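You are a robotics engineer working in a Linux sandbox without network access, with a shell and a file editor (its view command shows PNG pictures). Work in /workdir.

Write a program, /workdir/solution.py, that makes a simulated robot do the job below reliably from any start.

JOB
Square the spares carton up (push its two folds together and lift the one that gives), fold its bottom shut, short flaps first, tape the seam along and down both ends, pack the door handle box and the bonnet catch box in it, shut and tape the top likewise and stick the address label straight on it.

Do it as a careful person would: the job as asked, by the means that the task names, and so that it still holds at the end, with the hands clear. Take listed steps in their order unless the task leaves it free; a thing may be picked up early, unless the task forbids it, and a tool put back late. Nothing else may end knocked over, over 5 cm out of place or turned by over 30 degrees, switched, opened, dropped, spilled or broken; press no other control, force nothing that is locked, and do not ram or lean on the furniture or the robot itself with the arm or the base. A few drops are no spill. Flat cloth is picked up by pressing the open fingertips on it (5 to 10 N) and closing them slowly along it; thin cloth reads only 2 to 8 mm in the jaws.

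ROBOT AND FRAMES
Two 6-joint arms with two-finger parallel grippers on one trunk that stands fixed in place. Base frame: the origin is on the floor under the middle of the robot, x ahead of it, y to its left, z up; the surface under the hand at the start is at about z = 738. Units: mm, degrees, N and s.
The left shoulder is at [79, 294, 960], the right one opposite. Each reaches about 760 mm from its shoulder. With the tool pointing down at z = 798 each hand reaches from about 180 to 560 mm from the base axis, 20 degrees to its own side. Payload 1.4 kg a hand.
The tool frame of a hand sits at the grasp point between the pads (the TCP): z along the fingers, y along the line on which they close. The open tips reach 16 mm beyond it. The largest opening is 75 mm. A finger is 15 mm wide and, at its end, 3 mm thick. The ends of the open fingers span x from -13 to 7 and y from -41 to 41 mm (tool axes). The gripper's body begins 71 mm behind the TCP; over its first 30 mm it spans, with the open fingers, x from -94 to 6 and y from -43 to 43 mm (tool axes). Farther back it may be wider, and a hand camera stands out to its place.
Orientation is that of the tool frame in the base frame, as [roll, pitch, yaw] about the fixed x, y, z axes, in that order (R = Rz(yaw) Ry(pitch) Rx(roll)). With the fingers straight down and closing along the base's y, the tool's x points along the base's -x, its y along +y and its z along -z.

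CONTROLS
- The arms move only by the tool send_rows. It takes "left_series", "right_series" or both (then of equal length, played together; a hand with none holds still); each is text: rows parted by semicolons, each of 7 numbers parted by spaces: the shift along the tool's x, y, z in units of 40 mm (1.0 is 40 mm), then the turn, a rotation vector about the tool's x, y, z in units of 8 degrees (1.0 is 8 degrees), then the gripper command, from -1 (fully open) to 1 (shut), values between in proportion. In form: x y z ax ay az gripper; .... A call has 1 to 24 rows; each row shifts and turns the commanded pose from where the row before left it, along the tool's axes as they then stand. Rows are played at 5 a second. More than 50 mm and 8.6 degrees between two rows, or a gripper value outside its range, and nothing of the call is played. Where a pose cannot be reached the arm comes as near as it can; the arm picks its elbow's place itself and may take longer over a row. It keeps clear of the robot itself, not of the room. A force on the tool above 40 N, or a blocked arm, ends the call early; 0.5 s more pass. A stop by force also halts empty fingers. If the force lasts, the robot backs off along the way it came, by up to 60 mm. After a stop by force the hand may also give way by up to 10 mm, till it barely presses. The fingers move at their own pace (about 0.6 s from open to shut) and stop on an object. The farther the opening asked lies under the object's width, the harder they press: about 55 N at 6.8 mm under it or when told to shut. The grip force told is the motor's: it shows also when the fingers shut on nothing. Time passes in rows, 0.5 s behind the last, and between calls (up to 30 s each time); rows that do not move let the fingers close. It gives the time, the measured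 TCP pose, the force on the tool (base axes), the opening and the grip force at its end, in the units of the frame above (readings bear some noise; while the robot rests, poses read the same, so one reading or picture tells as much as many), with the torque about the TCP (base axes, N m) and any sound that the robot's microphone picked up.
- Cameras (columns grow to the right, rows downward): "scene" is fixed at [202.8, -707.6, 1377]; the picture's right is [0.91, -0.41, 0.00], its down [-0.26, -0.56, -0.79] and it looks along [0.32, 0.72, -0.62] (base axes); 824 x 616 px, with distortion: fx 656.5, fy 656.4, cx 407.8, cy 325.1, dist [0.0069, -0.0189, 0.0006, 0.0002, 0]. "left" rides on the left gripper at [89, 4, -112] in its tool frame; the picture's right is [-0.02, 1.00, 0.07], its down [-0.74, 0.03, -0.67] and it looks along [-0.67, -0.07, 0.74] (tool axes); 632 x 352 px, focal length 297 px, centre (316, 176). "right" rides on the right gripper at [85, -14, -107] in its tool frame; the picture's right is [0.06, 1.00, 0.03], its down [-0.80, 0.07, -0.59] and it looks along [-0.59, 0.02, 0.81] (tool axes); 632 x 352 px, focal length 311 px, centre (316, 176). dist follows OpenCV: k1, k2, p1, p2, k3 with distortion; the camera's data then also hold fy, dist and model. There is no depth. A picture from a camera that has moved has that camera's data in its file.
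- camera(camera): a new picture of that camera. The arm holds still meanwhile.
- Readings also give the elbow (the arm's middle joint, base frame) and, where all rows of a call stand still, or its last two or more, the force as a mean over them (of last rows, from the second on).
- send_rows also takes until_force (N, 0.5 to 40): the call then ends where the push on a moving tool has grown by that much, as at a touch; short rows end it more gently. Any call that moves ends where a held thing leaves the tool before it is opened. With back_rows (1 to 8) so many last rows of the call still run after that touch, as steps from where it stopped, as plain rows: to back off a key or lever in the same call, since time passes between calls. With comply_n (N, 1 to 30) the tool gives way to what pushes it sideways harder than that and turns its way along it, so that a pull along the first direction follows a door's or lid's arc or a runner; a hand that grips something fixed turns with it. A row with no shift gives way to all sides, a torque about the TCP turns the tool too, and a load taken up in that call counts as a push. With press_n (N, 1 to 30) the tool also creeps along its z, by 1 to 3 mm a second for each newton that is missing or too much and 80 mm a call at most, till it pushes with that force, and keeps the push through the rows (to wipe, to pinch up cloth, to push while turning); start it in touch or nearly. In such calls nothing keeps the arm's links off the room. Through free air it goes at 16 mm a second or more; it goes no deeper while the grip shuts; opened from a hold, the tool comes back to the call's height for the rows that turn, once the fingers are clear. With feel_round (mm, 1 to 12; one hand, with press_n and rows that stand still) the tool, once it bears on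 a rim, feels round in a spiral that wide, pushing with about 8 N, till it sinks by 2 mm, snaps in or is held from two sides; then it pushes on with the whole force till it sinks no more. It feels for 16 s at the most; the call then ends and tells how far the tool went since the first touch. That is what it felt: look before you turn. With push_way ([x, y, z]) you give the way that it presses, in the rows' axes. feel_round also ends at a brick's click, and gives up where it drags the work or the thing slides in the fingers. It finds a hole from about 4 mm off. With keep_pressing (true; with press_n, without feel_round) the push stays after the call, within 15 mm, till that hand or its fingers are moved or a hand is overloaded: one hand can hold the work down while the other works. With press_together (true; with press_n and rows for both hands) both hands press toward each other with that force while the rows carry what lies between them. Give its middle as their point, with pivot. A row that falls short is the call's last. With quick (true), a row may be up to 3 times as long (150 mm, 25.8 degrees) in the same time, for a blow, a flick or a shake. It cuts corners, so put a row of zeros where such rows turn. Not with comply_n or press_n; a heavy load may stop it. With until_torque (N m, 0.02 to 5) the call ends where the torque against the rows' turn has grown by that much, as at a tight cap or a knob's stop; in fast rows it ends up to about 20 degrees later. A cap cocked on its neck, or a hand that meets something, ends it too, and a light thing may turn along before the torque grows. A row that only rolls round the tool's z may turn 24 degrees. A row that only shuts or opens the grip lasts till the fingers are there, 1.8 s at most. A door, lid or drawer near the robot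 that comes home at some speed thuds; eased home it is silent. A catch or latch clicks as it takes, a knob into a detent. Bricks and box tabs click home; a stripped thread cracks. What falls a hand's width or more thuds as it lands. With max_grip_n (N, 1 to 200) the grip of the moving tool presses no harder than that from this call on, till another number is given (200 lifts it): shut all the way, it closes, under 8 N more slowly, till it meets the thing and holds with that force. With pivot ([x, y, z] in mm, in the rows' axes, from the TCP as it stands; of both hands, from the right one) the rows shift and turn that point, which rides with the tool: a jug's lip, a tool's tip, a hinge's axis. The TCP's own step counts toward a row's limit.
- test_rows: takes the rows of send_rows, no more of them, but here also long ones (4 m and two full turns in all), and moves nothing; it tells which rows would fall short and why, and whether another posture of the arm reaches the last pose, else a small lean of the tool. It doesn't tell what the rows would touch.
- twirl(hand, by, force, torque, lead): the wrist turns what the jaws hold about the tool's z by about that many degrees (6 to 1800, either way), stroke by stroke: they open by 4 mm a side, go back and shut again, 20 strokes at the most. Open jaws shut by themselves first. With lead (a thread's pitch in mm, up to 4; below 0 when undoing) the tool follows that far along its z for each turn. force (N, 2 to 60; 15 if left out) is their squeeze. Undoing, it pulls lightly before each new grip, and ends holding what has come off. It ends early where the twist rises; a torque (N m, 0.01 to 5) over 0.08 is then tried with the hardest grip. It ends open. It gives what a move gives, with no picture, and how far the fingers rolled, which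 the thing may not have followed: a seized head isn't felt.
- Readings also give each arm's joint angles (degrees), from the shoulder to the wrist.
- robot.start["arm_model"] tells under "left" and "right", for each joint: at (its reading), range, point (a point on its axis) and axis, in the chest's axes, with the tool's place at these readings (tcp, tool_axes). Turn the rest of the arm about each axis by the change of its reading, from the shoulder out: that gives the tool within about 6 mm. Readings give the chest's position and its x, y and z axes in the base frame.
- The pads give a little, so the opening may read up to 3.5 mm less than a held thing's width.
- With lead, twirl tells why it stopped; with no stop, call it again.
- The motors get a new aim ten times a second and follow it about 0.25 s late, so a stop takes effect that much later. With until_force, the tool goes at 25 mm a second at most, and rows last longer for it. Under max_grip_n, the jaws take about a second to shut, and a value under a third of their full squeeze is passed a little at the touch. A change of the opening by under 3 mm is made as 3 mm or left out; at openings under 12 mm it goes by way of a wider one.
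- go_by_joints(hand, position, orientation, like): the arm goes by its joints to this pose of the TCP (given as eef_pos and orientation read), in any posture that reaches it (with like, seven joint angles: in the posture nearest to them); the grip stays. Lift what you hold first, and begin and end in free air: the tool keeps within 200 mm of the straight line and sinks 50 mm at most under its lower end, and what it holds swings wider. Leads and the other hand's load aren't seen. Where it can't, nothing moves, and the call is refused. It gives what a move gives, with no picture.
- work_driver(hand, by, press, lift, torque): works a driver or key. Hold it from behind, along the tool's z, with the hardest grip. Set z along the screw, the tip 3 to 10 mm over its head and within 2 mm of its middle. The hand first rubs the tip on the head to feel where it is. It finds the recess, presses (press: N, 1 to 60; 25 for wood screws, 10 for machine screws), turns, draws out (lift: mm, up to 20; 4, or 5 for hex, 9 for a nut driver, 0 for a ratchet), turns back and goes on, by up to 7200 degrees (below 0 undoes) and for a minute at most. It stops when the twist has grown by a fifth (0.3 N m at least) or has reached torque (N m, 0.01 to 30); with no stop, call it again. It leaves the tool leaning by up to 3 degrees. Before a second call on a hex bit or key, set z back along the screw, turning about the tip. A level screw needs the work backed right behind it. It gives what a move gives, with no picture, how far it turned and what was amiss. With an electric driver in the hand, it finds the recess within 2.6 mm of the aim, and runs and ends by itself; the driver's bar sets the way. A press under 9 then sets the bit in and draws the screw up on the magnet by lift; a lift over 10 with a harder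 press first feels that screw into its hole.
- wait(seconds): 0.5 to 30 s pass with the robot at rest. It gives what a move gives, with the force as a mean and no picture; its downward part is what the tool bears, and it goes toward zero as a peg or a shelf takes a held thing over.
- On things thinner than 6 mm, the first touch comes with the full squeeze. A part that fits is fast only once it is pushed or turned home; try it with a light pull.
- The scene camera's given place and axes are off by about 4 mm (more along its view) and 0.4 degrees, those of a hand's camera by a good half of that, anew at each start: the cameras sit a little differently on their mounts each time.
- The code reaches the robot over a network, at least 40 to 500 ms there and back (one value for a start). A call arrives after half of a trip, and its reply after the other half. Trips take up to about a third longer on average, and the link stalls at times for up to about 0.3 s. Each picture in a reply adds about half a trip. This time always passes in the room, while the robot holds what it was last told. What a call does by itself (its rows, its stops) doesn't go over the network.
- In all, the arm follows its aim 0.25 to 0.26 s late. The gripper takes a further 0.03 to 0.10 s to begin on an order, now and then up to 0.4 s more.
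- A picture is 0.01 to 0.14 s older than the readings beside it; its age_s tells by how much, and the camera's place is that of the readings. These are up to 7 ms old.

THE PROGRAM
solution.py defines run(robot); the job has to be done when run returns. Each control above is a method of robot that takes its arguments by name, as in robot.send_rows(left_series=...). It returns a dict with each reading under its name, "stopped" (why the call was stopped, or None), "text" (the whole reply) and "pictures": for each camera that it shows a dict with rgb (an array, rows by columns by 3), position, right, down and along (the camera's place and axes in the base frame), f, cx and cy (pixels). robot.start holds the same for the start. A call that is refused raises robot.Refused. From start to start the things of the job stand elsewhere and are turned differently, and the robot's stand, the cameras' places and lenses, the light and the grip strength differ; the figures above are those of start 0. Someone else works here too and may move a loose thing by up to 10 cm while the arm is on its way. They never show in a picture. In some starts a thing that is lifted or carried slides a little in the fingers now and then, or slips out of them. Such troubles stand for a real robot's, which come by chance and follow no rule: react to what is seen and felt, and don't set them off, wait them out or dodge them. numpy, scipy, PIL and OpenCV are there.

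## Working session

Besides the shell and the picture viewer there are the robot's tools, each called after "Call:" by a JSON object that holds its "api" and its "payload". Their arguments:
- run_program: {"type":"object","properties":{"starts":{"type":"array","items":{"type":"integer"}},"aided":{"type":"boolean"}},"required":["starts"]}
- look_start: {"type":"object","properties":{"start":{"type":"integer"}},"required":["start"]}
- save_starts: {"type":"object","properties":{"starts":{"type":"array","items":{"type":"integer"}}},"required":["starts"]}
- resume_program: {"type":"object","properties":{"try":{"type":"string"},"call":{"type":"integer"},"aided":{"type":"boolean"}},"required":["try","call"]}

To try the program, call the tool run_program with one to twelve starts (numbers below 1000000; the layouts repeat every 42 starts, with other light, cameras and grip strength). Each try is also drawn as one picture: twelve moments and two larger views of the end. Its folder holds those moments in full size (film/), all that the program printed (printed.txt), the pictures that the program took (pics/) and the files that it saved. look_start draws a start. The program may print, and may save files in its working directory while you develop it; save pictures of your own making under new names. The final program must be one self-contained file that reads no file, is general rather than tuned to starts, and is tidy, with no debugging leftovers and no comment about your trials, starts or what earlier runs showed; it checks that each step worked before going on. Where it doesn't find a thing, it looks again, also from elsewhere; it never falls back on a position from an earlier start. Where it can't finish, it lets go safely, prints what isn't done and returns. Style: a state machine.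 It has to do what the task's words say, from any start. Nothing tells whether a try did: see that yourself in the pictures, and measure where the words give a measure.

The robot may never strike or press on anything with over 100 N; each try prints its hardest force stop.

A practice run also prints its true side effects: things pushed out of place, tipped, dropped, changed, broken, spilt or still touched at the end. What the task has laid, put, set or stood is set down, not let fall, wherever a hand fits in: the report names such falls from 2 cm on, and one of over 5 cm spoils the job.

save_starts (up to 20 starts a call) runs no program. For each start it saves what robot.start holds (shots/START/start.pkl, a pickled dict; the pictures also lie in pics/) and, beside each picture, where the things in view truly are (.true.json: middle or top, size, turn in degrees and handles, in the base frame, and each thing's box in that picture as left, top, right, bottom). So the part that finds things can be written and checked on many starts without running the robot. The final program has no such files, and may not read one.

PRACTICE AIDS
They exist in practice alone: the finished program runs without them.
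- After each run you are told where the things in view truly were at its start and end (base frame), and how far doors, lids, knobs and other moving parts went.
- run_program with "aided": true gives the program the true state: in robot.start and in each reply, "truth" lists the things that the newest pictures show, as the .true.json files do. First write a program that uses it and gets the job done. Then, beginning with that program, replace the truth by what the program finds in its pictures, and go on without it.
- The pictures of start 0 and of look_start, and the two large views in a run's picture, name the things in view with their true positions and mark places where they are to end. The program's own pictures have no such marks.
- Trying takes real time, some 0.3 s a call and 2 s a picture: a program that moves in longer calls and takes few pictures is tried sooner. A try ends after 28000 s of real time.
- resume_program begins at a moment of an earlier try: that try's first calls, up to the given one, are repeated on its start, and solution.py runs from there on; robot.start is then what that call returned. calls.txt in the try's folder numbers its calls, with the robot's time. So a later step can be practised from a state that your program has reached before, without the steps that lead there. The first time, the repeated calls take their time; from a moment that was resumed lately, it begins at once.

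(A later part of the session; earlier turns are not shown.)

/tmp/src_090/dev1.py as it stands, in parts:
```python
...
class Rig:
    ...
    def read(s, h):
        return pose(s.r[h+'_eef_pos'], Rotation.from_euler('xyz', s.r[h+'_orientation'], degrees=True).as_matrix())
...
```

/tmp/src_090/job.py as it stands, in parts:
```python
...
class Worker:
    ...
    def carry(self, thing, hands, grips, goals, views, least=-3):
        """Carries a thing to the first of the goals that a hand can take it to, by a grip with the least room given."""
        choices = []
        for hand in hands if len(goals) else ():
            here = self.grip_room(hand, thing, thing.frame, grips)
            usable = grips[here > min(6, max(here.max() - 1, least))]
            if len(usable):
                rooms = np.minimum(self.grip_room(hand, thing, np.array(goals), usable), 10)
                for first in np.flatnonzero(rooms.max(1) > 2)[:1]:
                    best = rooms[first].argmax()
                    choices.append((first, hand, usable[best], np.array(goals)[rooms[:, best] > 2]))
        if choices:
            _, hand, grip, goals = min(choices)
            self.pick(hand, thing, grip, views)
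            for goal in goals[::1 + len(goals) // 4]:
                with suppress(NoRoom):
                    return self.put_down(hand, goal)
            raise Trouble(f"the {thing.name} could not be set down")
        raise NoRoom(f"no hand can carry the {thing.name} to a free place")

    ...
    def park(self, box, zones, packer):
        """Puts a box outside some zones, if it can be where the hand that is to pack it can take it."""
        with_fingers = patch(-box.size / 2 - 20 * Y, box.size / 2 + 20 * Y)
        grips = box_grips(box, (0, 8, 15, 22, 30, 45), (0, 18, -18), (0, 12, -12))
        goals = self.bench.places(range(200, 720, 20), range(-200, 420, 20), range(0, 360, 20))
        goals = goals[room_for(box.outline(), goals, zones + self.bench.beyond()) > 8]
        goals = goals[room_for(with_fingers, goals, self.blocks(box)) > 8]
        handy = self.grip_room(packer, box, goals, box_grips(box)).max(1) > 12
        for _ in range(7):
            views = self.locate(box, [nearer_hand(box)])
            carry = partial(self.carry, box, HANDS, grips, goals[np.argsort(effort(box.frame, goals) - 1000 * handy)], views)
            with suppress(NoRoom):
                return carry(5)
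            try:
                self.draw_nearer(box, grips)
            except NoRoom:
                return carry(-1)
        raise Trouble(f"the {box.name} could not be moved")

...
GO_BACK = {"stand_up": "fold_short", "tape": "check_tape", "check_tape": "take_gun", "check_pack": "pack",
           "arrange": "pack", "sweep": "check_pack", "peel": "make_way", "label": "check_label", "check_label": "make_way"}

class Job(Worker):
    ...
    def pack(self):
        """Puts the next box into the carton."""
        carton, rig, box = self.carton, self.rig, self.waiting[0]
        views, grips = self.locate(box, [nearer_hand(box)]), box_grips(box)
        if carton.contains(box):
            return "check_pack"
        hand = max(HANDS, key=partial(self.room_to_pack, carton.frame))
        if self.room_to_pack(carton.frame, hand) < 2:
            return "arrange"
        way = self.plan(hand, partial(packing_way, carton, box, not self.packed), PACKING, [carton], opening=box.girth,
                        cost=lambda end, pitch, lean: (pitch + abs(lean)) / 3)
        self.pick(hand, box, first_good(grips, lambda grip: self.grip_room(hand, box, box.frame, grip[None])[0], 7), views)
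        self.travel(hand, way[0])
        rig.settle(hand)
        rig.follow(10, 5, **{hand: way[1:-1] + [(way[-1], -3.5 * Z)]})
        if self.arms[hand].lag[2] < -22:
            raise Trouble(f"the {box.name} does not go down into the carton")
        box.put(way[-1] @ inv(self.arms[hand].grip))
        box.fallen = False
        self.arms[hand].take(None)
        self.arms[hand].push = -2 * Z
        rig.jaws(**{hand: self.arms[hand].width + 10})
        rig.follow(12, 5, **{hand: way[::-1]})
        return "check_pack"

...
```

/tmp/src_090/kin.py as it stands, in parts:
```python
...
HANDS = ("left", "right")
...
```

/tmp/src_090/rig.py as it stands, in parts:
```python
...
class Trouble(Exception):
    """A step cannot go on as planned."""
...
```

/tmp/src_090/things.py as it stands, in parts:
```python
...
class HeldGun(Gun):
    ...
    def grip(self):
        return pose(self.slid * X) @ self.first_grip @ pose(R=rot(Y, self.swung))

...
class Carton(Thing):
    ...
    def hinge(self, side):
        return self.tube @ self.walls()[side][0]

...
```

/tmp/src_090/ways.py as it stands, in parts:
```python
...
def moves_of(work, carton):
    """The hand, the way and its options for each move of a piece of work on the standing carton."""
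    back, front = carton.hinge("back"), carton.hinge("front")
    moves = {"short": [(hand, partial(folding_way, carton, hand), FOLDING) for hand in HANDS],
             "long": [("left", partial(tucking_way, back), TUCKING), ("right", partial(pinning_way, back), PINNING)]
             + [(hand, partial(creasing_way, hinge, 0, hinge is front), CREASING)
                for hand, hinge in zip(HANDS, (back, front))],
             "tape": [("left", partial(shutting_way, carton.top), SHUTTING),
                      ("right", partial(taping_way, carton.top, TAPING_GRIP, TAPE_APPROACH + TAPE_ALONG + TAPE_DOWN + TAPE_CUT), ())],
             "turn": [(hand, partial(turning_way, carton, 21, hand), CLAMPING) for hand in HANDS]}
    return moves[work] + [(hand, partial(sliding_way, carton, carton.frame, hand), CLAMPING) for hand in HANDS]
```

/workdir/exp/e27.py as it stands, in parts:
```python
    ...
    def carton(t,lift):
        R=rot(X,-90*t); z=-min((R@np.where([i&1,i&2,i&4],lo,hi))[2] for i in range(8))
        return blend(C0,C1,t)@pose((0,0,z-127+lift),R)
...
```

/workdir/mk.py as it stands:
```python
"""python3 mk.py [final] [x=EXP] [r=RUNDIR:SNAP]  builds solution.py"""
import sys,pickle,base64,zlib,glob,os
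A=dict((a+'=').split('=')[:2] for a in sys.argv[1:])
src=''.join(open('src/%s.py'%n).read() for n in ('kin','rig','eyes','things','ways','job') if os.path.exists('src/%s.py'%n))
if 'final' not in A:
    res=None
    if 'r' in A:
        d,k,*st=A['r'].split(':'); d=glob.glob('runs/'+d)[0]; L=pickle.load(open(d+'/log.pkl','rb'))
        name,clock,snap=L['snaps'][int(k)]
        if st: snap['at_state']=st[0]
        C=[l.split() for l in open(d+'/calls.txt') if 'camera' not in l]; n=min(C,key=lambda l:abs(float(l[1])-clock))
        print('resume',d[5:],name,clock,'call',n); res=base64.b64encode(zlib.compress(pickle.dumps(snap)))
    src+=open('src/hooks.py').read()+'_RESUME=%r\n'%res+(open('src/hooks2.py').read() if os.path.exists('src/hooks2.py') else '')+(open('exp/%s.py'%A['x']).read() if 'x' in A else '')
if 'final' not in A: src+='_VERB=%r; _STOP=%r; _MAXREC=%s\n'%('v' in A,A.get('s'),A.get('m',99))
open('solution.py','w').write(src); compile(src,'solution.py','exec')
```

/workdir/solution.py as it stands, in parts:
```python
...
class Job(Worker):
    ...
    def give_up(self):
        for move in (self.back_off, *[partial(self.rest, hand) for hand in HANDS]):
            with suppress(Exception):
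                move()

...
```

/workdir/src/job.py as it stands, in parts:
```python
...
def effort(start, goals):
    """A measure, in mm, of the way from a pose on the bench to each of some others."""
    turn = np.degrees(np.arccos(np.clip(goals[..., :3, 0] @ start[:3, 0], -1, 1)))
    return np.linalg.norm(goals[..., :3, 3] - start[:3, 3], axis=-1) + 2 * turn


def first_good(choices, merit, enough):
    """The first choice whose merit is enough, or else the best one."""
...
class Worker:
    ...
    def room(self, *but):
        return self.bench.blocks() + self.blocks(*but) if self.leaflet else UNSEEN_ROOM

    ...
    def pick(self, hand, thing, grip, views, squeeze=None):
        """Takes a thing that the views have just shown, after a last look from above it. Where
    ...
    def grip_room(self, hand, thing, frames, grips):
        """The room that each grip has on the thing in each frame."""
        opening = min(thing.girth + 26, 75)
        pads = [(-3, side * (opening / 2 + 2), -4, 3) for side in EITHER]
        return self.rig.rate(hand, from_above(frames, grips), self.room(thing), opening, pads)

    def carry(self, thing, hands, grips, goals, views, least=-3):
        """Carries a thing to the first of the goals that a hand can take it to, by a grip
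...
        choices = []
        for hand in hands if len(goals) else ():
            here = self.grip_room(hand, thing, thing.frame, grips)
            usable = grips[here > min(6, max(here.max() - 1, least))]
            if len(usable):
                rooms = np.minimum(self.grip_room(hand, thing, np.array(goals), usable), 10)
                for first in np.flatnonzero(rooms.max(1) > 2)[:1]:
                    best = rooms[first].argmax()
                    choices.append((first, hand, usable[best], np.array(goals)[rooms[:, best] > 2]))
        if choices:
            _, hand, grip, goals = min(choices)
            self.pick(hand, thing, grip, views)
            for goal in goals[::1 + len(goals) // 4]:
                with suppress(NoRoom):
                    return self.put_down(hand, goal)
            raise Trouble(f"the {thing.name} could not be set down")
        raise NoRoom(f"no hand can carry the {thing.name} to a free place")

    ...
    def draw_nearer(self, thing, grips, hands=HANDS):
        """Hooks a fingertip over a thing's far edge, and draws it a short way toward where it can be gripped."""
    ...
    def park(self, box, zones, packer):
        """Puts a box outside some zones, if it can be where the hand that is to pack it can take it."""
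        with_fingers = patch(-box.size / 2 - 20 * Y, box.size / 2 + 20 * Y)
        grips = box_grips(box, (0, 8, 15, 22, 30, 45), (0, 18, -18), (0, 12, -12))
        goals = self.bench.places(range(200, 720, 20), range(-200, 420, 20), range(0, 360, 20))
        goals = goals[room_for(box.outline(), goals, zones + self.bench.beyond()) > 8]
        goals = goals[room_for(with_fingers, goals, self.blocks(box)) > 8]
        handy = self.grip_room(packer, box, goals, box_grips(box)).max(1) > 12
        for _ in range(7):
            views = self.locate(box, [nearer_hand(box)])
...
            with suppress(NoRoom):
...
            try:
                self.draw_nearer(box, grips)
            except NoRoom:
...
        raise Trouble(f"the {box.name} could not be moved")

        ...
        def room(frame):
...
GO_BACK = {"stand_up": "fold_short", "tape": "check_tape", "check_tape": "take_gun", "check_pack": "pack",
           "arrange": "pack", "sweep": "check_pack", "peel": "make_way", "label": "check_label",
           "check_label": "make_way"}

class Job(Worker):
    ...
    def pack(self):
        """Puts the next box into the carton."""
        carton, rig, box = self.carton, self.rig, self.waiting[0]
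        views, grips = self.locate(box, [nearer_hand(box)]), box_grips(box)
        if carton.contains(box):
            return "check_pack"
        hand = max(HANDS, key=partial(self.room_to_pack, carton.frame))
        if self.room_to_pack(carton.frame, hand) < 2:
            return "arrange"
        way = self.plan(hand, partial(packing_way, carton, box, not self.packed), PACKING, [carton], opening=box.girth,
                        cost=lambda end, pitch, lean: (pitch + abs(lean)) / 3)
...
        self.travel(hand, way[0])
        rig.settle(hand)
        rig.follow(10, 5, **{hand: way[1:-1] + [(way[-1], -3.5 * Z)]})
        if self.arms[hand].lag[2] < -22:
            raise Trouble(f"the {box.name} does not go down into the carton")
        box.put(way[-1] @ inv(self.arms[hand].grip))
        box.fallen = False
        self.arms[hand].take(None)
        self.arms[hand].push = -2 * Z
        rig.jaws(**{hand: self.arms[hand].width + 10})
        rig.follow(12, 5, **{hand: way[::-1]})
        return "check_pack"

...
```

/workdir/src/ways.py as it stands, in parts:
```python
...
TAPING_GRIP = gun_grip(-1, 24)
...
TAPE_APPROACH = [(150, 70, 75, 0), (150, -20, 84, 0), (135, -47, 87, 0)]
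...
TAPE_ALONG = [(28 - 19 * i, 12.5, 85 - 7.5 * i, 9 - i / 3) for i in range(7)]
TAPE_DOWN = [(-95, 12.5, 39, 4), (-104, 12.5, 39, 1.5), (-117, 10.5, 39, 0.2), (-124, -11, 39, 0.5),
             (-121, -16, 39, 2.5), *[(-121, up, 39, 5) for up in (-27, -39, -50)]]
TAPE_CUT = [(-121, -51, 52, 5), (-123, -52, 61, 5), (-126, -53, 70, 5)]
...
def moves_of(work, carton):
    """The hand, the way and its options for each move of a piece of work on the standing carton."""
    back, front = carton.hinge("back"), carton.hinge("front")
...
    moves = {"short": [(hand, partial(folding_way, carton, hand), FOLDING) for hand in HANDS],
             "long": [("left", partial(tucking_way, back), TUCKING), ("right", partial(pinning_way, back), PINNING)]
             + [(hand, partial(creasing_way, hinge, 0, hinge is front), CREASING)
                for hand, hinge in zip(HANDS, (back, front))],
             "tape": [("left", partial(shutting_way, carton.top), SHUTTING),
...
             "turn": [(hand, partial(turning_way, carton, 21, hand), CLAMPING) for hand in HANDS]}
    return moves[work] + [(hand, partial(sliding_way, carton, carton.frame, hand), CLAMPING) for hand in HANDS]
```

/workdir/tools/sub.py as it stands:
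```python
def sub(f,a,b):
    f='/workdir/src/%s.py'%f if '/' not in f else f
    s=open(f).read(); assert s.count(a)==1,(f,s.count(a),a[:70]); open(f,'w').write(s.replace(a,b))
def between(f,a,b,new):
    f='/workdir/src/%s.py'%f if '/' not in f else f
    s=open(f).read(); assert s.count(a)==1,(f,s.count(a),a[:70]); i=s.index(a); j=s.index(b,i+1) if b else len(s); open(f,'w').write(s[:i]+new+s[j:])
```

```bash
cd /workdir && grep -c "0.98 \* slant" src/ways.py && python3 - <<'EOF'
exec(open('/workdir/tools/sub.py').read())
sub('ways','''                      ("right", partial(taping_way, carton.top, TAPING_GRIP, TAPE_APPROACH + TAPE_ALONG + TAPE_DOWN + TAPE_CUT), ())],''',
'''                      ("right", partial(taping_way, carton.top, TAPING_GRIP, stroke), ())],''')
sub('ways','''    back, front = carton.hinge("back"), carton.hinge("front")
    moves = {''','''    back, front = carton.hinge("back"), carton.hinge("front")
    stroke = TAPE_APPROACH + TAPE_ALONG + TAPE_DOWN + TAPE_CUT
    moves = {''')
between('job','''            carry = partial(self.carry, box''','''        raise Trouble(f"the {box.name} could not be moved")''','''            places = goals[np.argsort(effort(box.frame, goals) - 1000 * handy)]
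            with suppress(NoRoom):
                return self.carry(box, HANDS, grips, places, views, 5)
            try:
                self.draw_nearer(box, grips)
            except NoRoom:
                return self.carry(box, HANDS, grips, places, views, -1)
''')
sub('job','''"peel": "make_way", "label": "check_label", "check_label": "make_way"}''','''"peel": "make_way", "label": "check_label",
           "check_label": "make_way"}''')
sub('job','''        self.pick(hand, box, first_good(grips, lambda grip: self.grip_room(hand, box, box.frame, grip[None])[0], 7), views)
''','''        grip = first_good(grips, lambda grip: self.grip_room(hand, box, box.frame, grip[None])[0], 7)
        self.pick(hand, box, grip, views)
''')
sub('job','''that a hand can take it to, by a grip with the least room given."""''','''that a hand can take it to, by a grip
        that has more than the least room."""''')
EOF
sed -n '/^class Job/,/    def squares_at/p' src/job.py; sed -n '/    def fold_short/,/    def free_stands/p' src/job.py; sed -n '/    def clear(self/,$p' src/job.py
```

```text
1
class Job(Worker):
    """The state machine: each state does a step, checks it, and names the next state."""

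    def __init__(self, robot):
        super().__init__(robot)
        self.views, self.features = [], []
        self.gun_place = self.label_hold = None
        self.movable = list(self.boxes)
        self.visits, self.done, self.failed = Counter(), set(), None

    @property
    def end(self):
        return "top" if self.packed else "bottom"

    def come_home(self):
        for hand, arm in self.arms.items():
            drawn_in = FOLDED if hand == "left" and arm.joints[0] > 0 else HOME[hand]
            arm.opening = 0
            self.rig.swing(hand, [np.r_[yaw, drawn_in[1:]] for yaw in (arm.joints[0], HOME[hand][0])]
                           + [HOME[hand]])
        return "survey"

    def look_around(self):
        """Takes pictures of the bench from many postures of each arm."""
        def keep(views):
            self.views += views
            self.features += [features_of(view) for view in views]

        rig, eyes, random = self.rig, self.eyes, self.eyes.random
        keep(eyes.look(*CAMERAS))
        for hand in HANDS[::-1]:
            marked = [vec(500, -200, 820)]
            for view, (rays, _) in zip(self.views, self.features):
                rays = rays @ view.place[:3, :3].T
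                marked += list(view.place[:3, 3] + rays * (820 - view.place[2, 3]) / rays[:, 2:])
            middle = np.median([p for p in marked if 250 < p[0] < 950 and -750 < p[1] < 300], 0)
            middle = 0.7 * middle + 0.3 * vec(400, -80, 740)
            places = random.uniform((50, -500, 980), (500, 300, 1280), (15000, 3))
            places = places[np.abs(np.linalg.norm(places - middle, axis=1) - 510) < 210]
            targets = middle + random.uniform(-70, 70, places.shape)
            for q in spread_out(eyes.viewpoints(hand, targets, places, UNSEEN_ROOM)[0], 18):
                with suppress(NoRoom):
                    rig.travel(hand, link_frames(hand, q)[-1], UNSEEN_ROOM)
                    keep(eyes.look(hand))
            keep(self.scan(hand))
            rig.travel(hand, link_frames(hand, HOME[hand])[-1], UNSEEN_ROOM)

    def survey(self):
        """Calibrates the arms and finds the bench and all that is on it."""
        def find(thing, views, **steps):
            thing.search(views, 700, taken)
            if self.bench:
                thing.put(self.bench.at(thing.x, thing.y, thing.yaw))
            thing.refine(thing.clearest(views, 16), x=7, y=7, yaw=4, **steps)
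            if thing.likeness(thing.clearest(views, 3)) < thing.sure:
                raise Trouble(f"the {thing.name} was not found")

        self.look_around()
        spots = self.eyes.calibrate(self.views, self.features)
        views, taken, self.bench = self.views[-47:], [], None
        find(self.carton, views, z=6)
        self.bench = Bench(views, self.carton.z)
        taken += self.bench.beyond()
        for thing in (self.gun, self.feeder):
            find(thing, views, z=6)
            taken += thing.blocks()
        self.bench.level_with([self.carton, self.gun, self.feeder])
        views = [view.without([self.gun, self.feeder]) for view in views]
        for box in self.boxes:
            find(box, views, length=8)
        self.leaflet = Leaflet(spots, self.bench)
        self.views, self.features = [], []
        return "note_gun"

    def note_gun(self):
        """Takes a close look at how the gun lies, for it is to be put back so."""
        self.locate(self.gun, ["right"])
        self.gun_place = self.gun.frame
        return "lay_out"

    def squares_at(self, frame, margin, movable):
    def fold_short(self):
        """Holds the tube square by its short flaps, and folds them in so far that they stay down."""
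        carton, rig = self.carton, self.rig
        self.slide(self.stand_for("short"))
        carton.skew = 90.0
        rests = {hand: getattr(carton, hand) for hand in HANDS}
        gripping = [hand for hand in HANDS if rests[hand] <= UPRIGHT]
        first, second = sorted(HANDS, key=lambda hand: max(rests[hand], UPRIGHT))
        ways = self.plan_both(partial(folding_way, carton), FOLDING,
                              lambda hand, side, tilt, lean: tilt + abs(lean) / 3)
        self.begin(ways, **{hand: 60 if hand in gripping else FOLDING_OPENING for hand in HANDS})
        self.along(ways, 1, 3)
        for hand in reversed(gripping):
            rig.jaws(**{hand: 0})
        for hand, end, between in ((first, 10, ways[first][13:]), (second, 8, ways[first][18:13:-1])):
            rig.jaws(**{hand: FOLDING_OPENING})
            rig.bend(hand, ways[hand][3:end], -carton.hinge(hand)[:3, 1])
            rig.follow(12, **{first: between})
        self.along(ways, 7, 12)
        rig.wait(14)
        self.along(ways, 12, 16, 10)
        carton.left = carton.right = 85.0
        self.locate(carton)
        if min(carton.left, carton.right) < 66:
            raise Trouble("the short flaps do not stay down")
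        return "fold_long"

    def fold_long(self):
        """Folds the long flaps in over the short ones."""
        carton, rig = self.carton, self.rig
        self.slide(self.stand_for("long"))
        if max(carton.back, carton.front) < 28 and min(carton.left, carton.right) < 58:
            return "fold_short"
        if carton.back < 28:
            hinge = carton.hinge("back")
            ways = {"left": self.plan("left", partial(tucking_way, hinge), TUCKING, [carton]),
                    "right": self.plan("right", partial(pinning_way, hinge), PINNING, [carton])}
            self.begin(ways, left=40, right=75)
            self.along(ways, 1, 2, 12)
            rig.jaws(left=0)
            rig.go(8, right=ways["right"][2])
            rig.follow(8, 4, left=ways["left"][2:5])
            rig.wait(10)
            rig.go(left=ways["left"][5])
            rig.jaws(left=40)
            rig.go(12, left=ways["left"][6], right=ways["right"][0])
            carton.back = 35.0
            self.locate(carton)
        self.crease()
        self.locate(carton)
        if min(carton.back, carton.front) < 42:
            raise Trouble("the long flaps do not stay down")
        self.done.add(f"fold the {self.end}")
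        return "take_gun"

    def take_gun(self):
        """Places the carton for taping and takes the gun up, which may have to be turned first."""
        gun = self.gun
        self.slide(self.stand_for("tape"))
        if min(self.carton.back, self.carton.front) < 33:
            return "fold_long"
        views = self.locate(gun, ["right"])
        if self.room_at_gun(gun.frame[None], TAKING_UP).max() > 4:
            self.pick("right", gun, TAPING_GRIP, views)
            return "tape"
        self.move_gun(self.gun_places(TAKING_UP), views)
        return "take_gun"

    def fetch_gun(self):
        """Lays the gun, which has fallen, on its plate again and clear of the work."""
        gun = self.gun
        if gun.lie % 180:
            self.move_gun([place @ leaning_over(gun) for place in self.gun_places(
                from_above(leaning_over(gun), gun_grips(gun)))], self.locate(gun, ["right"]))
            gun.put(self.bench.at(gun.x, gun.y, gun.yaw))
        elif gun.lie:
            self.flip_gun(self.locate(gun, ["right"]))
        else:
            self.move_gun(self.gun_places(TAKING_UP), self.locate(gun, ["right"]))
            if not gun.fallen:
                return "recover"
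        gun.fallen = True
        self.locate_fallen(gun)
        return "fetch_gun"

    def sight_roller(self):
        """Looks how the gun now sits in the jaws."""
        arm = self.arms["right"]
        held, arm.held = HeldGun(arm.place, arm.grip), ()
        firm = held.sight(*self.eyes.look("left"))
        arm.take(self.gun, held.grip)
        if not firm:
            raise Trouble("the tape gun has shifted in the jaws")

    def tape(self):
        """Holds the flaps shut and tapes up the far end, along the seam and down the near end."""
        carton, rig, gun_hand = self.carton, self.rig, self.arms["right"]

        def stations(path):
            return taping_way(carton.top, gun_hand.grip, path)

        self.locate(carton, ["left"])
        shut = {"left": self.plan("left", partial(shutting_way, carton.top), SHUTTING, [carton], opening=70)}
        self.begin(shut, left=70)
        rig.go(12, right=shifted(gun_hand.aim, 40 * Z))
        self.travel("right", stations(TAPE_APPROACH)[0])
        rig.settle("right")
        self.sight_roller()
        press = {"left": self.plan("left", partial(steadying_way, carton.top), PRESSING, [carton], ample=30,
                                   cost=lambda bearing, tilt, roll: tilt / 3,
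                                   other=self.gun_sweep(carton.top, gun_hand.grip))}
        self.along(shut, 1, 5)
        if self.arms["left"].lag[2] < -20:
            raise Trouble("the flaps do not shut")
        ajar, carton.back, carton.front = carton.back, 90.0, 90.0
        rig.track("right", stations(TAPE_APPROACH[1:]))
        rig.sounds = ""
        rig.track("right", stations(TAPE_START))
        carton.put(carton.frame @ pose(np.clip(5.5 - gun_hand.lag @ carton.frame[:3, 0], -9, 9) * X))
        rig.track("right", stations(TAPE_UP))
        for hop in (18, 22, 26):
            rig.track("right", stations([(106, hop, 84, 0.2), (99, 12.5, 85, 2)]))
            if gun_hand.lag @ carton.frame[:3, 0] > -4:
                break
        rig.track("right", stations(TAPE_ON))
        if "rip" not in rig.sounds:
            carton.back = carton.front = ajar
            raise Trouble("the tape did not take")
        gun_hand.take(self.gun, pose((gun_hand.lag[2] - 2) * X) @ gun_hand.grip)
        self.along(shut, 5, None, 12)
        self.rest("left")
        rig.track("right", stations(TAPE_ALONG))
        self.begin(press)
        self.along(press, 1, None)
        rig.track("right", stations(TAPE_DOWN + TAPE_CUT))
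        rig.follow(10, 4, right=stations(TAPE_LEAVE))
        rig.follow(12, left=press["left"][::-1])
        with suppress(NoRoom):
            self.rest("left")
        self.put_down("right", self.gun.frame)
        return "check_tape"

    def check_tape(self):
        """Looks at the seam and at both ends; where tape is missing, it is taped again."""
        carton = self.carton
        views = self.locate(carton)
        if carton.back + carton.front < 144:
            return "take_gun"
        for aside, (hand, end) in itertools.product((-100, -40, -160), OUTWARD.items()):
            if not np.all(carton.tape_contrast(views)[1 + end] > 0.07):
                target, place = apply(carton.top, [(109 * end, 0, -40), (295 * end, aside, 115)])
                with suppress(NoRoom):
                    views += self.eyes.look_at(hand, target, place, self.room())
        bare = max(np.count_nonzero(contrast < 0.07) for contrast in carton.tape_contrast(views))
        if bare < 2:
            self.done.add(f"tape the {self.end}")
        elif self.visits["check_tape", len(self.packed)] < 4:
            raise Trouble("the tape does not cover the seam")
        return "make_way" if self.packed else "turn"

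    def turn(self):
        """Turns the carton over on to its taped bottom."""
        carton = self.carton
        self.slide(self.stand_for("turn"))
        aside = min(10 + 11 * self.visits["turn", 0], 54)
        ways = self.plan_both(partial(turning_way, carton, aside), CLAMPING, clamping_cost)
        self.begin(ways)
        self.along(ways, 1, 8)
        self.rig.wait(2)
        self.along(ways, 8, None)
        carton.put(carton.frame @ pose(30 * Y))
        return "check_turn"

    def feels_shut(self):
        """Whether a fingertip finds the upper end of the standing carton shut."""
        make = partial(dragging_way, "left", [apply(self.carton.frame, 183 * Z)], 6)
        ways = {"left": self.plan("left", make, DRAGGING, [self.carton],
                                  cost=lambda pitch, roll: abs(pitch - 10) + abs(roll))}
        self.begin(ways)
        self.rig.settle("left")
        self.along(ways, 1, 3)
        sunk = self.arms["left"].lag[2]
        self.along(ways, 3, None)
        return sunk < 13

    def check_turn(self):
        """Looks and feels which way up the carton has come down."""
        carton = self.carton
        carton.set_flaps(upper=0.0, lower=90)
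        self.locate_either_way()
        if carton.lying:
            return "stand_up"
        if not self.feels_shut():
            return "pack"
        carton.set_flaps(upper=90.0, lower=0)
        self.locate(carton)
        return "turn"

    def free_stands(self, xs, ys, yaws):
    def clear(self):
        """Puts the gun back as it was found and takes the hands away."""
        views = self.locate(self.gun, ["right"])
        if effort(self.gun_place, self.gun.frame) > 40:
            places = [blend(self.gun_place, self.gun.frame, part) for part in (0, 0.1, 0.2)]
            self.carry(self.gun, ["right"], GUN_GRIPS, places, views)
            return "clear"
        self.done.add("put the tape gun back")
        for hand in HANDS:
            self.rest(hand)
        return None

    def recover(self):
        """Gets clear after a trouble, and finds from the carton's state where to go on."""
        self.back_off()
        if self.gun_place is None:
            return self.failed
        for thing in self.things():
            if thing.fallen:
                self.locate_fallen(thing)
        if self.gun.fallen:
            self.locate_either_way()
            return "fetch_gun"
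        if self.failed in ("turn", "check_turn"):
            return "check_turn"
        self.locate_either_way()
        if self.carton.lying:
            return "lay_out" if self.carton.skew < 20 else "square" if self.carton.skew < 72 else "stand_up"
        if self.failed == "stand_up" and self.carton.lower:
            return "pack"
        return "label" if self.arms["left"].busy else GO_BACK.get(self.failed, self.failed)

    def give_up(self):
        for move in (self.back_off, *[partial(self.rest, hand) for hand in HANDS]):
            with suppress(Exception):
                move()

    def run(self):
        state = "come_home"
        while state:
            self.visits[state, len(self.packed)] += 1
            if self.visits[state, len(self.packed)] > (25 if state in MENDING else 10):
                state = "give_up"
            try:
                state = self.step(state)
            except Exception as trouble:
                print(f"{state}: {trouble}")
                self.failed = self.failed if state in MENDING else state
                state = "recover"
        undone = [step for step in STEPS if step not in self.done]
        print("Not done: " + "; ".join(undone) if undone else "The carton is packed, taped and labelled.")

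    def step(self, state):
        return getattr(self, state)()


def run(robot):
    Job(robot).run()
```

```bash
cd /workdir && python3 mk.py final && python3 tools/lint.py | cut -c1-200 && sed -n 1,32p solution.py && grep -n "#" solution.py | grep -v "# ------" | cut -c1-170
```

```text
once: []
unused in dragging_cost {'hand'}
unused in clamping_cost {'hand'}
lines>110: 21 prints: ['print(f"{state}: {trouble}")', 'print("Not done: " + "; ".join(undone) if undone else "The carton is packed, taped and labelled.")'] []
import copy
import itertools
import math
from collections import Counter
from contextlib import contextmanager, suppress
from functools import cached_property, partial

import cv2
import numpy as np
from scipy.optimize import minimize
from scipy.sparse import coo_matrix
from scipy.sparse.csgraph import connected_components
from scipy.spatial.transform import Rotation

HANDS = ("left", "right")
X, Y, Z = np.eye(3)


# ---------------------------------------------------------------- geometry

def vec(*values):
    return np.array(values, float)


def cos(degrees):
    return np.cos(np.radians(degrees))


def sin(degrees):
    return np.sin(np.radians(degrees))


104:# Joints, alike for both arms: base yaw, shoulder, elbow, wrist pitch, wrist yaw, roll.
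114:STIFFNESS = vec(80, 80, 80, 10, 10, 10)     # N m per radian
115:FLEX = vec(0, .07, .05, .3, .3, 0)          # degrees per N m that the readings do not show
116:PLAY = vec(.08, 0, 0, .25, .2, 0)           # degrees, likewise
176:# An arm is a set of balls (x, y, z, radius) on its links; the room is a set of blocks.
227:# A way is a list of stations. A station is a true tool pose, or such a pose and the force
228:# with which the tool is to push there; the soft joints are sent that much beyond the pose.
260:        self.offsets = np.zeros(6)          # true joint angles less the read ones
597:# Colours that are told by others: by which, with what sign, and within what bounds.
877:# A thing is drawn as a list of parts, each the corners of a convex solid and its colour. It
878:# is found by changing its values till that drawing fits the pictures best.
901:    sure = 0.5                              # the likeness from which it counts as found
902:    weight, squeeze = 0, 200                # N
903:    stand_off = 140                         # from how far aside it is looked at
904:    lies = (0,)                             # the turns about its length with which it can lie
906:    balance = point = vec(0, 0, 20)         # its centre of gravity, and where it bears on the work
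1137:    lies = {0: (0, 29), 180: (3.5, 28), 90: (7, 56), -90: (22, 55)}     # its slope, and the hub's height
1455:# Edges have frames like the flaps' hinges: x along the edge, y outward, z up.
1458:OUTWARD = {"left": -1, "right": 1}          # each hand's end of the carton, along its x
1525:OVERFOLDED = 20                             # so many stations of that way lead to the farthest fold
1680:ON_BACK = pose((0, 48, -4))                 # where the handle is when the gun lies plate up
1801:# Where the carton best stands (x, y, yaws) for each piece of work, and the ground that it then takes.
```

```bash
cd /workdir && python3 - <<'EOF'
p='src/kin.py'; s=open(p).read()
doc='''"""Squares up the spares carton, tapes its bottom, packs two boxes, tapes its top and labels it.

The state machine is the class Job, at the end of this file. Its states run in this order:

    come_home, survey, note_gun, lay_out, square, stand_up,
    fold_short, fold_long, take_gun, tape, check_tape       (the bottom)
    turn, check_turn, pack, check_pack                      (where needed, arrange and sweep)
    fold_short, fold_long, take_gun, tape, check_tape       (the top)
    make_way, peel, label, check_label, clear

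A step that fails its check leads to recover, and to fetch_gun if the tape gun has fallen. A
state that comes round too often leads to give_up. Units are mm, degrees, N and s.
"""

'''
if not s.startswith('"""'): open(p,'w').write(doc+s)
EOF
python3 mk.py final && python3 -c "import solution" && cp solution.py /tmp/final_091.py && cp -r src /tmp/src_091; md5sum solution.py
```

```text
7a3fbeb5a7cb06750e68b09868455dfa  solution.py
```

Call:
{"api": "run_program", "payload": {"starts": [314,316,318,319,320,321,322,324,325,326,328,329]}}

```text
start 314: the program ran to its end; ended at 1646 s after 828 calls; force stops 0; side effects: none; picture: runs/091_start314/film.png
truly, at the start (base frame, mm): spares carton middle [343.0, -64.0, 736.0], turned -91.0 degrees; door handle box middle [284.0, 209.0, 752.0], turned 100.0 degrees; spares carton inside top [299.0, -64.0, 812.0], turned -91.0 degrees; bonnet catch box middle [377.0, 179.0, 753.0], turned -131.0 degrees; address label middle [523.0, 217.0, 809.0], turned -80.0 degrees; spares carton left wall middle [344.0, -34.0, 742.0], turned to 2.0 degrees (shut 90.0, open 0.0); spares carton left bottom flap middle [259.0, -33.0, 742.0], turned to 0.0 degrees (shut 90.0, open 0.0); spares carton front bottom flap middle [255.0, -63.0, 736.0], turned to 0.0 degrees (shut 90.0, open 0.0); spares carton back wall middle [342.0, -214.0, 745.0], turned to 178.0 degrees (shut 90.0, open 0.0); spares carton back bottom flap middle [253.0, -213.0, 745.0], turned to 0.0 degrees (shut 90.0, open 0.0); spares carton left top flap middle [429.0, -35.0, 742.0], turned to 0.0 degrees (shut 90.0, open 0.0); spares carton front top flap middle [432.0, -65.0, 736.0], turned to 0.0 degrees (shut 90.0, open 0.0);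 spares carton back top flap middle [430.0, -215.0, 745.0], turned to 0.0 degrees (shut 90.0, open 0.0); label feeder middle [549.0, 221.0, 771.0], turned -80.0 degrees; leaflet middle [719.0, -182.0, 867.0], turned -97.0 degrees
truly, at the end (base frame, mm): spares carton middle [467.0, -50.0, 786.0], turned -46.0 degrees; address label middle [438.0, -81.0, 839.0], turned -136.0 degrees; spares carton back top flap middle [389.0, -135.0, 837.0], turned to 90.2 degrees (shut 90.0, open 0.0); spares carton back wall middle [362.0, -162.0, 786.0], turned to 92.5 degrees (shut 90.0, open 0.0); spares carton right top flap middle [461.0, -156.0, 833.0], turned to 90.0 degrees (shut 90.0, open 0.0); spares carton left top flap middle [368.0, -55.0, 833.0], turned to 90.0 degrees (shut 90.0, open 0.0); spares carton left wall middle [340.0, -29.0, 786.0], turned to 87.5 degrees (shut 90.0, open 0.0); spares carton front top flap middle [440.0, -77.0, 837.0], turned to 90.3 degrees (shut 90.0, open 0.0); spares carton right wall middle [489.0, -182.0, 786.0], turned to 87.5 degrees (shut 90.0, open 0.0)
truly, parts that move: spares carton left wall turns from 90 (shut) to 0 (open) degrees: 2 at the start, 2 to 135 on the way, 87.5 at the end; spares carton left bottom flap turns from 90 (shut) to 0 (open) degrees: 0 at the start, -15.2 to 148.5 on the way, 89.7 at the end; spares carton front bottom flap turns from 90 (shut) to 0 (open) degrees: 0 at the start, -14.9 to 90.3 on the way, 90 at the end; spares carton back wall turns from 90 (shut) to 0 (open) degrees: 178 at the start, 45 to 178 on the way, 92.5 at the end; spares carton back bottom flap turns from 90 (shut) to 0 (open) degrees: 0 at the start, -18.8 to 90.3 on the way, 90 at the end; spares carton left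 top flap turns from 90 (shut) to 0 (open) degrees: 0 at the start, -15.1 to 137.6 on the way, 90 at the end; spares carton front top flap turns from 90 (shut) to 0 (open) degrees: 0 at the start, -19.4 to 90.3 on the way, 90.3 at the end; spares carton back top flap turns from 90 (shut) to 0 (open) degrees: 0 at the start, -9.5 to 90.3 on the way, 90.2 at the end
The carton is packed, taped and labelled.

start 316: the program ran to its end; ended at 1896 s after 956 calls; force stops 1, the hardest at 42 N; side effects: none; picture: runs/091_start316/film.png
truly, at the start (base frame, mm): spares carton middle [455.0, -87.0, 749.0], turned -133.0 degrees; door handle box middle [623.0, 43.0, 767.0], turned -91.0 degrees; spares carton inside top [422.0, -57.0, 826.0], turned -133.0 degrees; bonnet catch box middle [582.0, 195.0, 768.0], turned 133.0 degrees; address label middle [711.0, -58.0, 823.0], turned -138.0 degrees; spares carton back bottom flap middle [288.0, -136.0, 759.0], turned to 0.0 degrees (shut 90.0, open 0.0); spares carton right bottom flap middle [270.0, -161.0, 752.0], turned to -0.0 degrees (shut 90.0, open 0.0); spares carton back wall middle [353.0, -197.0, 759.0], turned to 178.0 degrees (shut 90.0, open 0.0); spares carton left bottom flap middle [413.0, -7.0, 756.0], turned to 0.0 degrees (shut 90.0, open 0.0); spares carton front bottom flap middle [390.0, -26.0, 749.0], turned to 0.0 degrees (shut 90.0, open 0.0); spares carton back top flap middle [418.0, -257.0, 759.0], turned to 0.0 degrees (shut 90.0, open 0.0); spares carton left wall middle [475.0, -65.0, 756.0], turned to 2.0 degrees (shut 90.0, open 0.0); spares carton front top flap middle [520.0, -147.0, 749.0], turned to 0.0 degrees (shut 90.0, open 0.0); spares carton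 left top flap middle [538.0, -123.0, 756.0], turned to 0.0 degrees (shut 90.0, open 0.0); blue tape gun middle [208.0, -503.0, 777.0], turned 48.0 degrees
truly, at the end (base frame, mm): spares carton middle [475.0, -56.0, 800.0], turned -46.0 degrees; address label middle [446.0, -84.0, 853.0], turned -135.0 degrees; spares carton back top flap middle [396.0, -141.0, 851.0], turned to 90.2 degrees (shut 90.0, open 0.0); blue tape gun middle [205.0, -504.0, 777.0], turned 49.0 degrees; spares carton back wall middle [368.0, -167.0, 800.0], turned to 92.5 degrees (shut 90.0, open 0.0); spares carton right top flap middle [468.0, -162.0, 847.0], turned to 90.0 degrees (shut 90.0, open 0.0); spares carton left top flap middle [375.0, -61.0, 847.0], turned to 90.0 degrees (shut 90.0, open 0.0); spares carton left wall middle [347.0, -35.0, 800.0], turned to 87.5 degrees (shut 90.0, open 0.0); spares carton front top flap middle [447.0, -83.0, 851.0], turned to 90.3 degrees (shut 90.0, open 0.0); spares carton right wall middle [496.0, -189.0, 800.0], turned to 87.5 degrees (shut 90.0, open 0.0)
truly, parts that move: spares carton back bottom flap turns from 90 (shut) to 0 (open) degrees: 0 at the start, -17 to 90.3 on the way, 90 at the end; spares carton right bottom flap turns from 90 (shut) to 0 (open) degrees: -0 at the start, -0.1 to 145 on the way, 89.7 at the end; spares carton back wall turns from 90 (shut) to 0 (open) degrees: 178 at the start, 45 to 178 on the way, 92.5 at the end; spares carton left bottom flap turns from 90 (shut) to 0 (open) degrees: 0 at the start, -16.2 to 148.3 on the way, 89.7 at the end; spares carton front bottom flap turns from 90 (shut) to 0 (open) degrees: 0 at the start, -12.7 to 90.3 on the way, 90 at the end; spares carton back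 top flap turns from 90 (shut) to 0 (open) degrees: 0 at the start, -6.8 to 90.3 on the way, 90.2 at the end; spares carton left wall turns from 90 (shut) to 0 (open) degrees: 2 at the start, 2 to 135 on the way, 87.5 at the end; spares carton front top flap turns from 90 (shut) to 0 (open) degrees: 0 at the start, -20.1 to 90.3 on the way, 90.3 at the end
pack: stopped in row 2 (left hand): the force on the tool passed its limit at 42 N (the readings are from after the stop); the commanded pose is now the measured one
stand_up: the flap is not in the jaws
The carton is packed, taped and labelled.

start 318: the program ran to its end; ended at 2031 s after 1009 calls; force stops 0; side effects: none; picture: runs/091_start318/film.png
truly, at the start (base frame, mm): spares carton middle [440.0, -104.0, 739.0], turned -151.0 degrees; door handle box middle [381.0, 267.0, 754.0], turned 107.0 degrees; spares carton inside top [418.0, -65.0, 815.0], turned -151.0 degrees; bonnet catch box middle [560.0, 260.0, 755.0], turned -30.0 degrees; address label middle [518.0, 147.0, 812.0], turned -94.0 degrees; spares carton back bottom flap middle [265.0, -98.0, 748.0], turned to 0.0 degrees (shut 90.0, open 0.0); spares carton back wall middle [308.0, -176.0, 748.0], turned to 178.0 degrees (shut 90.0, open 0.0); spares carton front bottom flap middle [397.0, -26.0, 739.0], turned to 0.0 degrees (shut 90.0, open 0.0); spares carton left bottom flap middle [425.0, -15.0, 745.0], turned to 0.0 degrees (shut 90.0, open 0.0); spares carton left wall middle [466.0, -90.0, 745.0], turned to 2.0 degrees (shut 90.0, open 0.0); spares carton back top flap middle [351.0, -254.0, 748.0], turned to 0.0 degrees (shut 90.0, open 0.0); label feeder middle [544.0, 145.0, 774.0], turned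 -94.0 degrees; spares carton right top flap middle [323.0, -265.0, 741.0], turned to -0.0 degrees (shut 90.0, open 0.0); spares carton front top flap middle [482.0, -182.0, 739.0], turned to 0.0 degrees (shut 90.0, open 0.0); spares carton left top flap middle [507.0, -164.0, 745.0], turned to 0.0 degrees (shut 90.0, open 0.0); blue tape gun middle [428.0, -488.0, 766.0], turned 39.0 degrees
truly, at the end (base frame, mm): spares carton middle [465.0, -39.0, 789.0], turned -45.0 degrees; address label middle [437.0, -74.0, 843.0], turned -134.0 degrees; spares carton back top flap middle [388.0, -125.0, 840.0], turned to 90.2 degrees (shut 90.0, open 0.0); spares carton back wall middle [361.0, -152.0, 789.0], turned to 92.5 degrees (shut 90.0, open 0.0); spares carton right top flap middle [461.0, -146.0, 836.0], turned to 90.0 degrees (shut 90.0, open 0.0); spares carton left top flap middle [366.0, -46.0, 836.0], turned to 90.1 degrees (shut 90.0, open 0.0); spares carton left wall middle [337.0, -20.0, 789.0], turned to 87.5 degrees (shut 90.0, open 0.0); spares carton front top flap middle [438.0, -66.0, 840.0], turned to 90.3 degrees (shut 90.0, open 0.0); blue tape gun middle [424.0, -490.0, 766.0], turned 40.0 degrees; spares carton right wall middle [489.0, -172.0, 789.0], turned to 87.5 degrees (shut 90.0, open 0.0)
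truly, parts that move: spares carton back bottom flap turns from 90 (shut) to 0 (open) degrees: 0 at the start, -20.1 to 90.3 on the way, 90 at the end; spares carton back wall turns from 90 (shut) to 0 (open) degrees: 178 at the start, 45 to 178 on the way, 92.5 at the end; spares carton front bottom flap turns from 90 (shut) to 0 (open) degrees: 0 at the start, -15.7 to 90.3 on the way, 90 at the end; spares carton left bottom flap turns from 90 (shut) to 0 (open) degrees: 0 at the start, -15.3 to 149.3 on the way, 89.7 at the end; spares carton left wall turns from 90 (shut) to 0 (open) degrees: 2 at the start, 2 to 135 on the way, 87.5 at the end; spares carton back top flap turns from 90 (shut) to 0 (open) degrees: 0 at the start, -7.9 to 90.3 on the way, 90.2 at the end; spares carton right top flap turns from 90 (shut) to 0 (open) degrees: -0 at the start, -0 to 138.2 on the way, 90 at the end; spares carton front top flap turns from 90 (shut) to 0 (open) degrees: 0 at the start, -2.2 to 90.3 on the way, 90.3 at the end
The carton is packed, taped and labelled.

start 319: the program ran to its end; ended at 2021 s after 972 calls; force stops 0; side effects: none; picture: runs/091_start319/film.png
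truly, at the start (base frame, mm): spares carton middle [373.0, -157.0, 750.0], turned -147.0 degrees; door handle box middle [602.0, -17.0, 765.0], turned -104.0 degrees; spares carton inside top [348.0, -120.0, 827.0], turned -147.0 degrees; bonnet catch box middle [467.0, -14.0, 766.0], turned 84.0 degrees; address label middle [707.0, -90.0, 823.0], turned -165.0 degrees; spares carton back wall middle [247.0, -239.0, 759.0], turned to 178.0 degrees (shut 90.0, open 0.0); spares carton back top flap middle [296.0, -313.0, 759.0], turned to 0.0 degrees (shut 90.0, open 0.0); spares carton front top flap middle [421.0, -231.0, 750.0], turned to 0.0 degrees (shut 90.0, open 0.0); spares carton left wall middle [398.0, -140.0, 756.0], turned to 2.0 degrees (shut 90.0, open 0.0); spares carton left top flap middle [444.0, -211.0, 756.0], turned to 0.0 degrees (shut 90.0, open 0.0); spares carton back bottom flap middle [199.0, -165.0, 759.0], turned to 0.0 degrees (shut 90.0, open 0.0); spares carton front bottom flap middle [324.0, -83.0, 750.0], turned to 0.0 degrees (shut 90.0, open 0.0); spares carton left bottom flap middle [351.0, -69.0, 756.0], turned to 0.0 degrees (shut 90.0, open 0.0); blue tape gun middle [162.0, -501.0, 777.0], turned -6.0 degrees; leaflet middle [637.0, -472.0, 881.0], turned -143.0 degrees
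truly, at the end (base frame, mm): spares carton middle [468.0, -31.0, 800.0], turned -43.0 degrees; address label middle [434.0, -64.0, 853.0], turned -134.0 degrees; spares carton back top flap middle [393.0, -119.0, 851.0], turned to 90.2 degrees (shut 90.0, open 0.0); blue tape gun middle [163.0, -498.0, 777.0], turned 0.0 degrees; spares carton back wall middle [367.0, -147.0, 801.0], turned to 92.1 degrees (shut 90.0, open 0.0); spares carton right top flap middle [466.0, -137.0, 847.0], turned to 90.0 degrees (shut 90.0, open 0.0); spares carton left top flap middle [368.0, -41.0, 847.0], turned to 90.0 degrees (shut 90.0, open 0.0); spares carton left wall middle [340.0, -16.0, 800.0], turned to 87.9 degrees (shut 90.0, open 0.0); spares carton front top flap middle [442.0, -59.0, 851.0], turned to 90.3 degrees (shut 90.0, open 0.0); spares carton right wall middle [495.0, -162.0, 800.0], turned to 87.9 degrees (shut 90.0, open 0.0)
truly, parts that move: spares carton back wall turns from 90 (shut) to 0 (open) degrees: 178 at the start, 45 to 178 on the way, 92.1 at the end; spares carton back top flap turns from 90 (shut) to 0 (open) degrees: 0 at the start, -8.8 to 90.3 on the way, 90.2 at the end; spares carton front top flap turns from 90 (shut) to 0 (open) degrees: 0 at the start, -19.4 to 90.3 on the way, 90.3 at the end; spares carton left wall turns from 90 (shut) to 0 (open) degrees: 2 at the start, 2 to 135 on the way, 87.9 at the end; spares carton left top flap turns from 90 (shut) to 0 (open) degrees: 0 at the start, -15.1 to 149.4 on the way, 90 at the end; spares carton back bottom flap turns from 90 (shut) to 0 (open) degrees: 0 at the start, -18.1 to 90.3 on the way, 90 at the end; spares carton front bottom flap turns from 90 (shut) to 0 (open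) degrees: 0 at the start, -15.3 to 90.3 on the way, 90 at the end; spares carton left bottom flap turns from 90 (shut) to 0 (open) degrees: 0 at the start, -15.7 to 148.6 on the way, 89.7 at the end
The carton is packed, taped and labelled.

start 320: the program ran to its end; ended at 2016 s after 952 calls; force stops 0; side effects: none; picture: runs/091_start320/film.png
truly, at the start (base frame, mm): spares carton middle [400.0, -149.0, 733.0], turned -84.0 degrees; door handle box middle [311.0, 22.0, 749.0], turned 136.0 degrees; spares carton inside top [356.0, -153.0, 809.0], turned -84.0 degrees; bonnet catch box middle [276.0, 156.0, 750.0], turned -13.0 degrees; address label middle [514.0, 130.0, 806.0], turned -84.0 degrees; spares carton back wall middle [416.0, -298.0, 742.0], turned to 178.0 degrees (shut 90.0, open 0.0); spares carton right wall middle [419.0, -328.0, 735.0], turned to 2.0 degrees (shut 90.0, open 0.0); spares carton back bottom flap middle [328.0, -307.0, 742.0], turned to 0.0 degrees (shut 90.0, open 0.0); spares carton right bottom flap middle [335.0, -337.0, 735.0], turned to -0.0 degrees (shut 90.0, open 0.0); spares carton back top flap middle [504.0, -288.0, 742.0], turned to 0.0 degrees (shut 90.0, open 0.0); spares carton right top flap middle [504.0, -319.0, 735.0], turned to -0.0 degrees (shut 90.0, open 0.0); spares carton front bottom flap middle [312.0, -158.0, 733.0], turned to 0.0 degrees (shut 90.0, open 0.0); spares carton left wall middle [397.0, -119.0, 739.0], turned to 2.0 degrees (shut 90.0, open 0.0); spares carton front top flap middle [489.0, -139.0, 733.0], turned to 0.0 degrees (shut 90.0, open 0.0); spares carton left bottom flap middle [313.0, -128.0, 739.0], turned to 0.0 degrees (shut 90.0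, open 0.0); label feeder middle [540.0, 133.0, 768.0], turned -84.0 degrees
truly, at the end (base frame, mm): spares carton middle [468.0, -87.0, 783.0], turned -41.0 degrees; address label middle [441.0, -124.0, 836.0], turned -132.0 degrees; spares carton back top flap middle [397.0, -177.0, 834.0], turned to 90.2 degrees (shut 90.0, open 0.0); spares carton back wall middle [371.0, -206.0, 783.0], turned to 92.5 degrees (shut 90.0, open 0.0); spares carton left top flap middle [369.0, -100.0, 830.0], turned to 90.1 degrees (shut 90.0, open 0.0); spares carton right top flap middle [470.0, -193.0, 830.0], turned to 90.0 degrees (shut 90.0, open 0.0); spares carton front top flap middle [443.0, -115.0, 834.0], turned to 90.3 degrees (shut 90.0, open 0.0); spares carton left wall middle [339.0, -76.0, 783.0], turned to 87.5 degrees (shut 90.0, open 0.0); spares carton right wall middle [500.0, -217.0, 783.0], turned to 87.5 degrees (shut 90.0, open 0.0)
truly, parts that move: spares carton back wall turns from 90 (shut) to 0 (open) degrees: 178 at the start, 45 to 178 on the way, 92.5 at the end; spares carton right wall turns from 90 (shut) to 0 (open) degrees: 2 at the start, 2 to 135 on the way, 87.5 at the end; spares carton back bottom flap turns from 90 (shut) to 0 (open) degrees: 0 at the start, -17 to 90.3 on the way, 90 at the end; spares carton right bottom flap turns from 90 (shut) to 0 (open) degrees: -0 at the start, -0 to 144.8 on the way, 89.7 at the end; spares carton back top flap turns from 90 (shut) to 0 (open) degrees: 0 at the start, -8.5 to 90.3 on the way, 90.2 at the end; spares carton right top flap turns from 90 (shut) to 0 (open) degrees: -0 at the start, -0 to 133.8 on the way, 90 at the end; spares carton front bottom flap turns from 90 (shut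) to 0 (open) degrees: 0 at the start, -16 to 90.3 on the way, 90 at the end; spares carton left wall turns from 90 (shut) to 0 (open) degrees: 2 at the start, 2 to 135 on the way, 87.5 at the end
pack: stopped in row 3 (right hand): the held thing left the tool; the commanded pose is now the measured one
pack: stopped in row 7 (right hand): the held thing left the tool; the commanded pose is now the measured one
The carton is packed, taped and labelled.

start 321: the program ran to its end; ended at 2165 s after 978 calls; force stops 0; side effects: none; picture: runs/091_start321/film.png
truly, at the start (base frame, mm): spares carton middle [409.0, -136.0, 738.0], turned -81.0 degrees; door handle box middle [459.0, 19.0, 754.0], turned -9.0 degrees; spares carton inside top [365.0, -143.0, 815.0], turned -81.0 degrees; bonnet catch box middle [452.0, 177.0, 755.0], turned 0.0 degrees; address label middle [614.0, 37.0, 811.0], turned -63.0 degrees; spares carton back bottom flap middle [345.0, -298.0, 747.0], turned to 0.0 degrees (shut 90.0, open 0.0); spares carton front bottom flap middle [321.0, -150.0, 738.0], turned to 0.0 degrees (shut 90.0, open 0.0); spares carton left bottom flap middle [320.0, -119.0, 745.0], turned to 0.0 degrees (shut 90.0, open 0.0); spares carton right bottom flap middle [354.0, -327.0, 741.0], turned to -0.0 degrees (shut 90.0, open 0.0); spares carton back wall middle [433.0, -283.0, 747.0], turned to 178.0 degrees (shut 90.0, open 0.0); spares carton left wall middle [404.0, -106.0, 745.0], turned to 2.0 degrees (shut 90.0, open 0.0); spares carton right wall middle [438.0, -313.0, 741.0], turned to 2.0 degrees (shut 90.0, open 0.0); spares carton back top flap middle [521.0, -269.0, 747.0], turned to 0.0 degrees (shut 90.0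, open 0.0); spares carton front top flap middle [497.0, -121.0, 738.0], turned to 0.0 degrees (shut 90.0, open 0.0); spares carton left top flap middle [488.0, -92.0, 745.0], turned to 0.0 degrees (shut 90.0, open 0.0); spares carton right top flap middle [522.0, -300.0, 741.0], turned to -0.0 degrees (shut 90.0, open 0.0)
truly, at the end (base frame, mm): spares carton middle [428.0, -137.0, 789.0], turned -42.0 degrees; address label middle [403.0, -166.0, 841.0], turned -131.0 degrees; spares carton back top flap middle [356.0, -227.0, 839.0], turned to 90.2 degrees (shut 90.0, open 0.0); spares carton left top flap middle [329.0, -150.0, 835.0], turned to 90.0 degrees (shut 90.0, open 0.0); spares carton back wall middle [330.0, -256.0, 789.0], turned to 92.1 degrees (shut 90.0, open 0.0); spares carton right top flap middle [430.0, -243.0, 835.0], turned to 90.0 degrees (shut 90.0, open 0.0); spares carton front top flap middle [403.0, -166.0, 839.0], turned to 90.3 degrees (shut 90.0, open 0.0); spares carton left wall middle [299.0, -126.0, 789.0], turned to 87.9 degrees (shut 90.0, open 0.0); spares carton right wall middle [459.0, -268.0, 789.0], turned to 87.9 degrees (shut 90.0, open 0.0)
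truly, parts that move: spares carton back bottom flap turns from 90 (shut) to 0 (open) degrees: 0 at the start, -19.4 to 90.3 on the way, 90 at the end; spares carton front bottom flap turns from 90 (shut) to 0 (open) degrees: 0 at the start, -13.8 to 90.3 on the way, 90 at the end; spares carton left bottom flap turns from 90 (shut) to 0 (open) degrees: 0 at the start, -15.7 to 148.8 on the way, 89.7 at the end; spares carton right bottom flap turns from 90 (shut) to 0 (open) degrees: -0 at the start, -0.1 to 143.9 on the way, 89.7 at the end; spares carton back wall turns from 90 (shut) to 0 (open) degrees: 178 at the start, 45 to 178 on the way, 92.1 at the end; spares carton left wall turns from 90 (shut) to 0 (open) degrees: 2 at the start, 2 to 135 on the way, 87.9 at the end; spares carton right wall turns from 90 (shut) to 0 (open) degrees: 2 at the start, 2 to 135 on the way, 87.9 at the end; spares carton back top flap turns from 90 (shut) to 0 (open) degrees: 0 at the start, -7.3 to 90.3 on the way, 90.2 at the end
tape: the tape gun has shifted in the jaws
The carton is packed, taped and labelled.

start 322: the program ran to its end; ended at 2433 s after 1130 calls; force stops 0; side effects: none; picture: runs/091_start322/film.png
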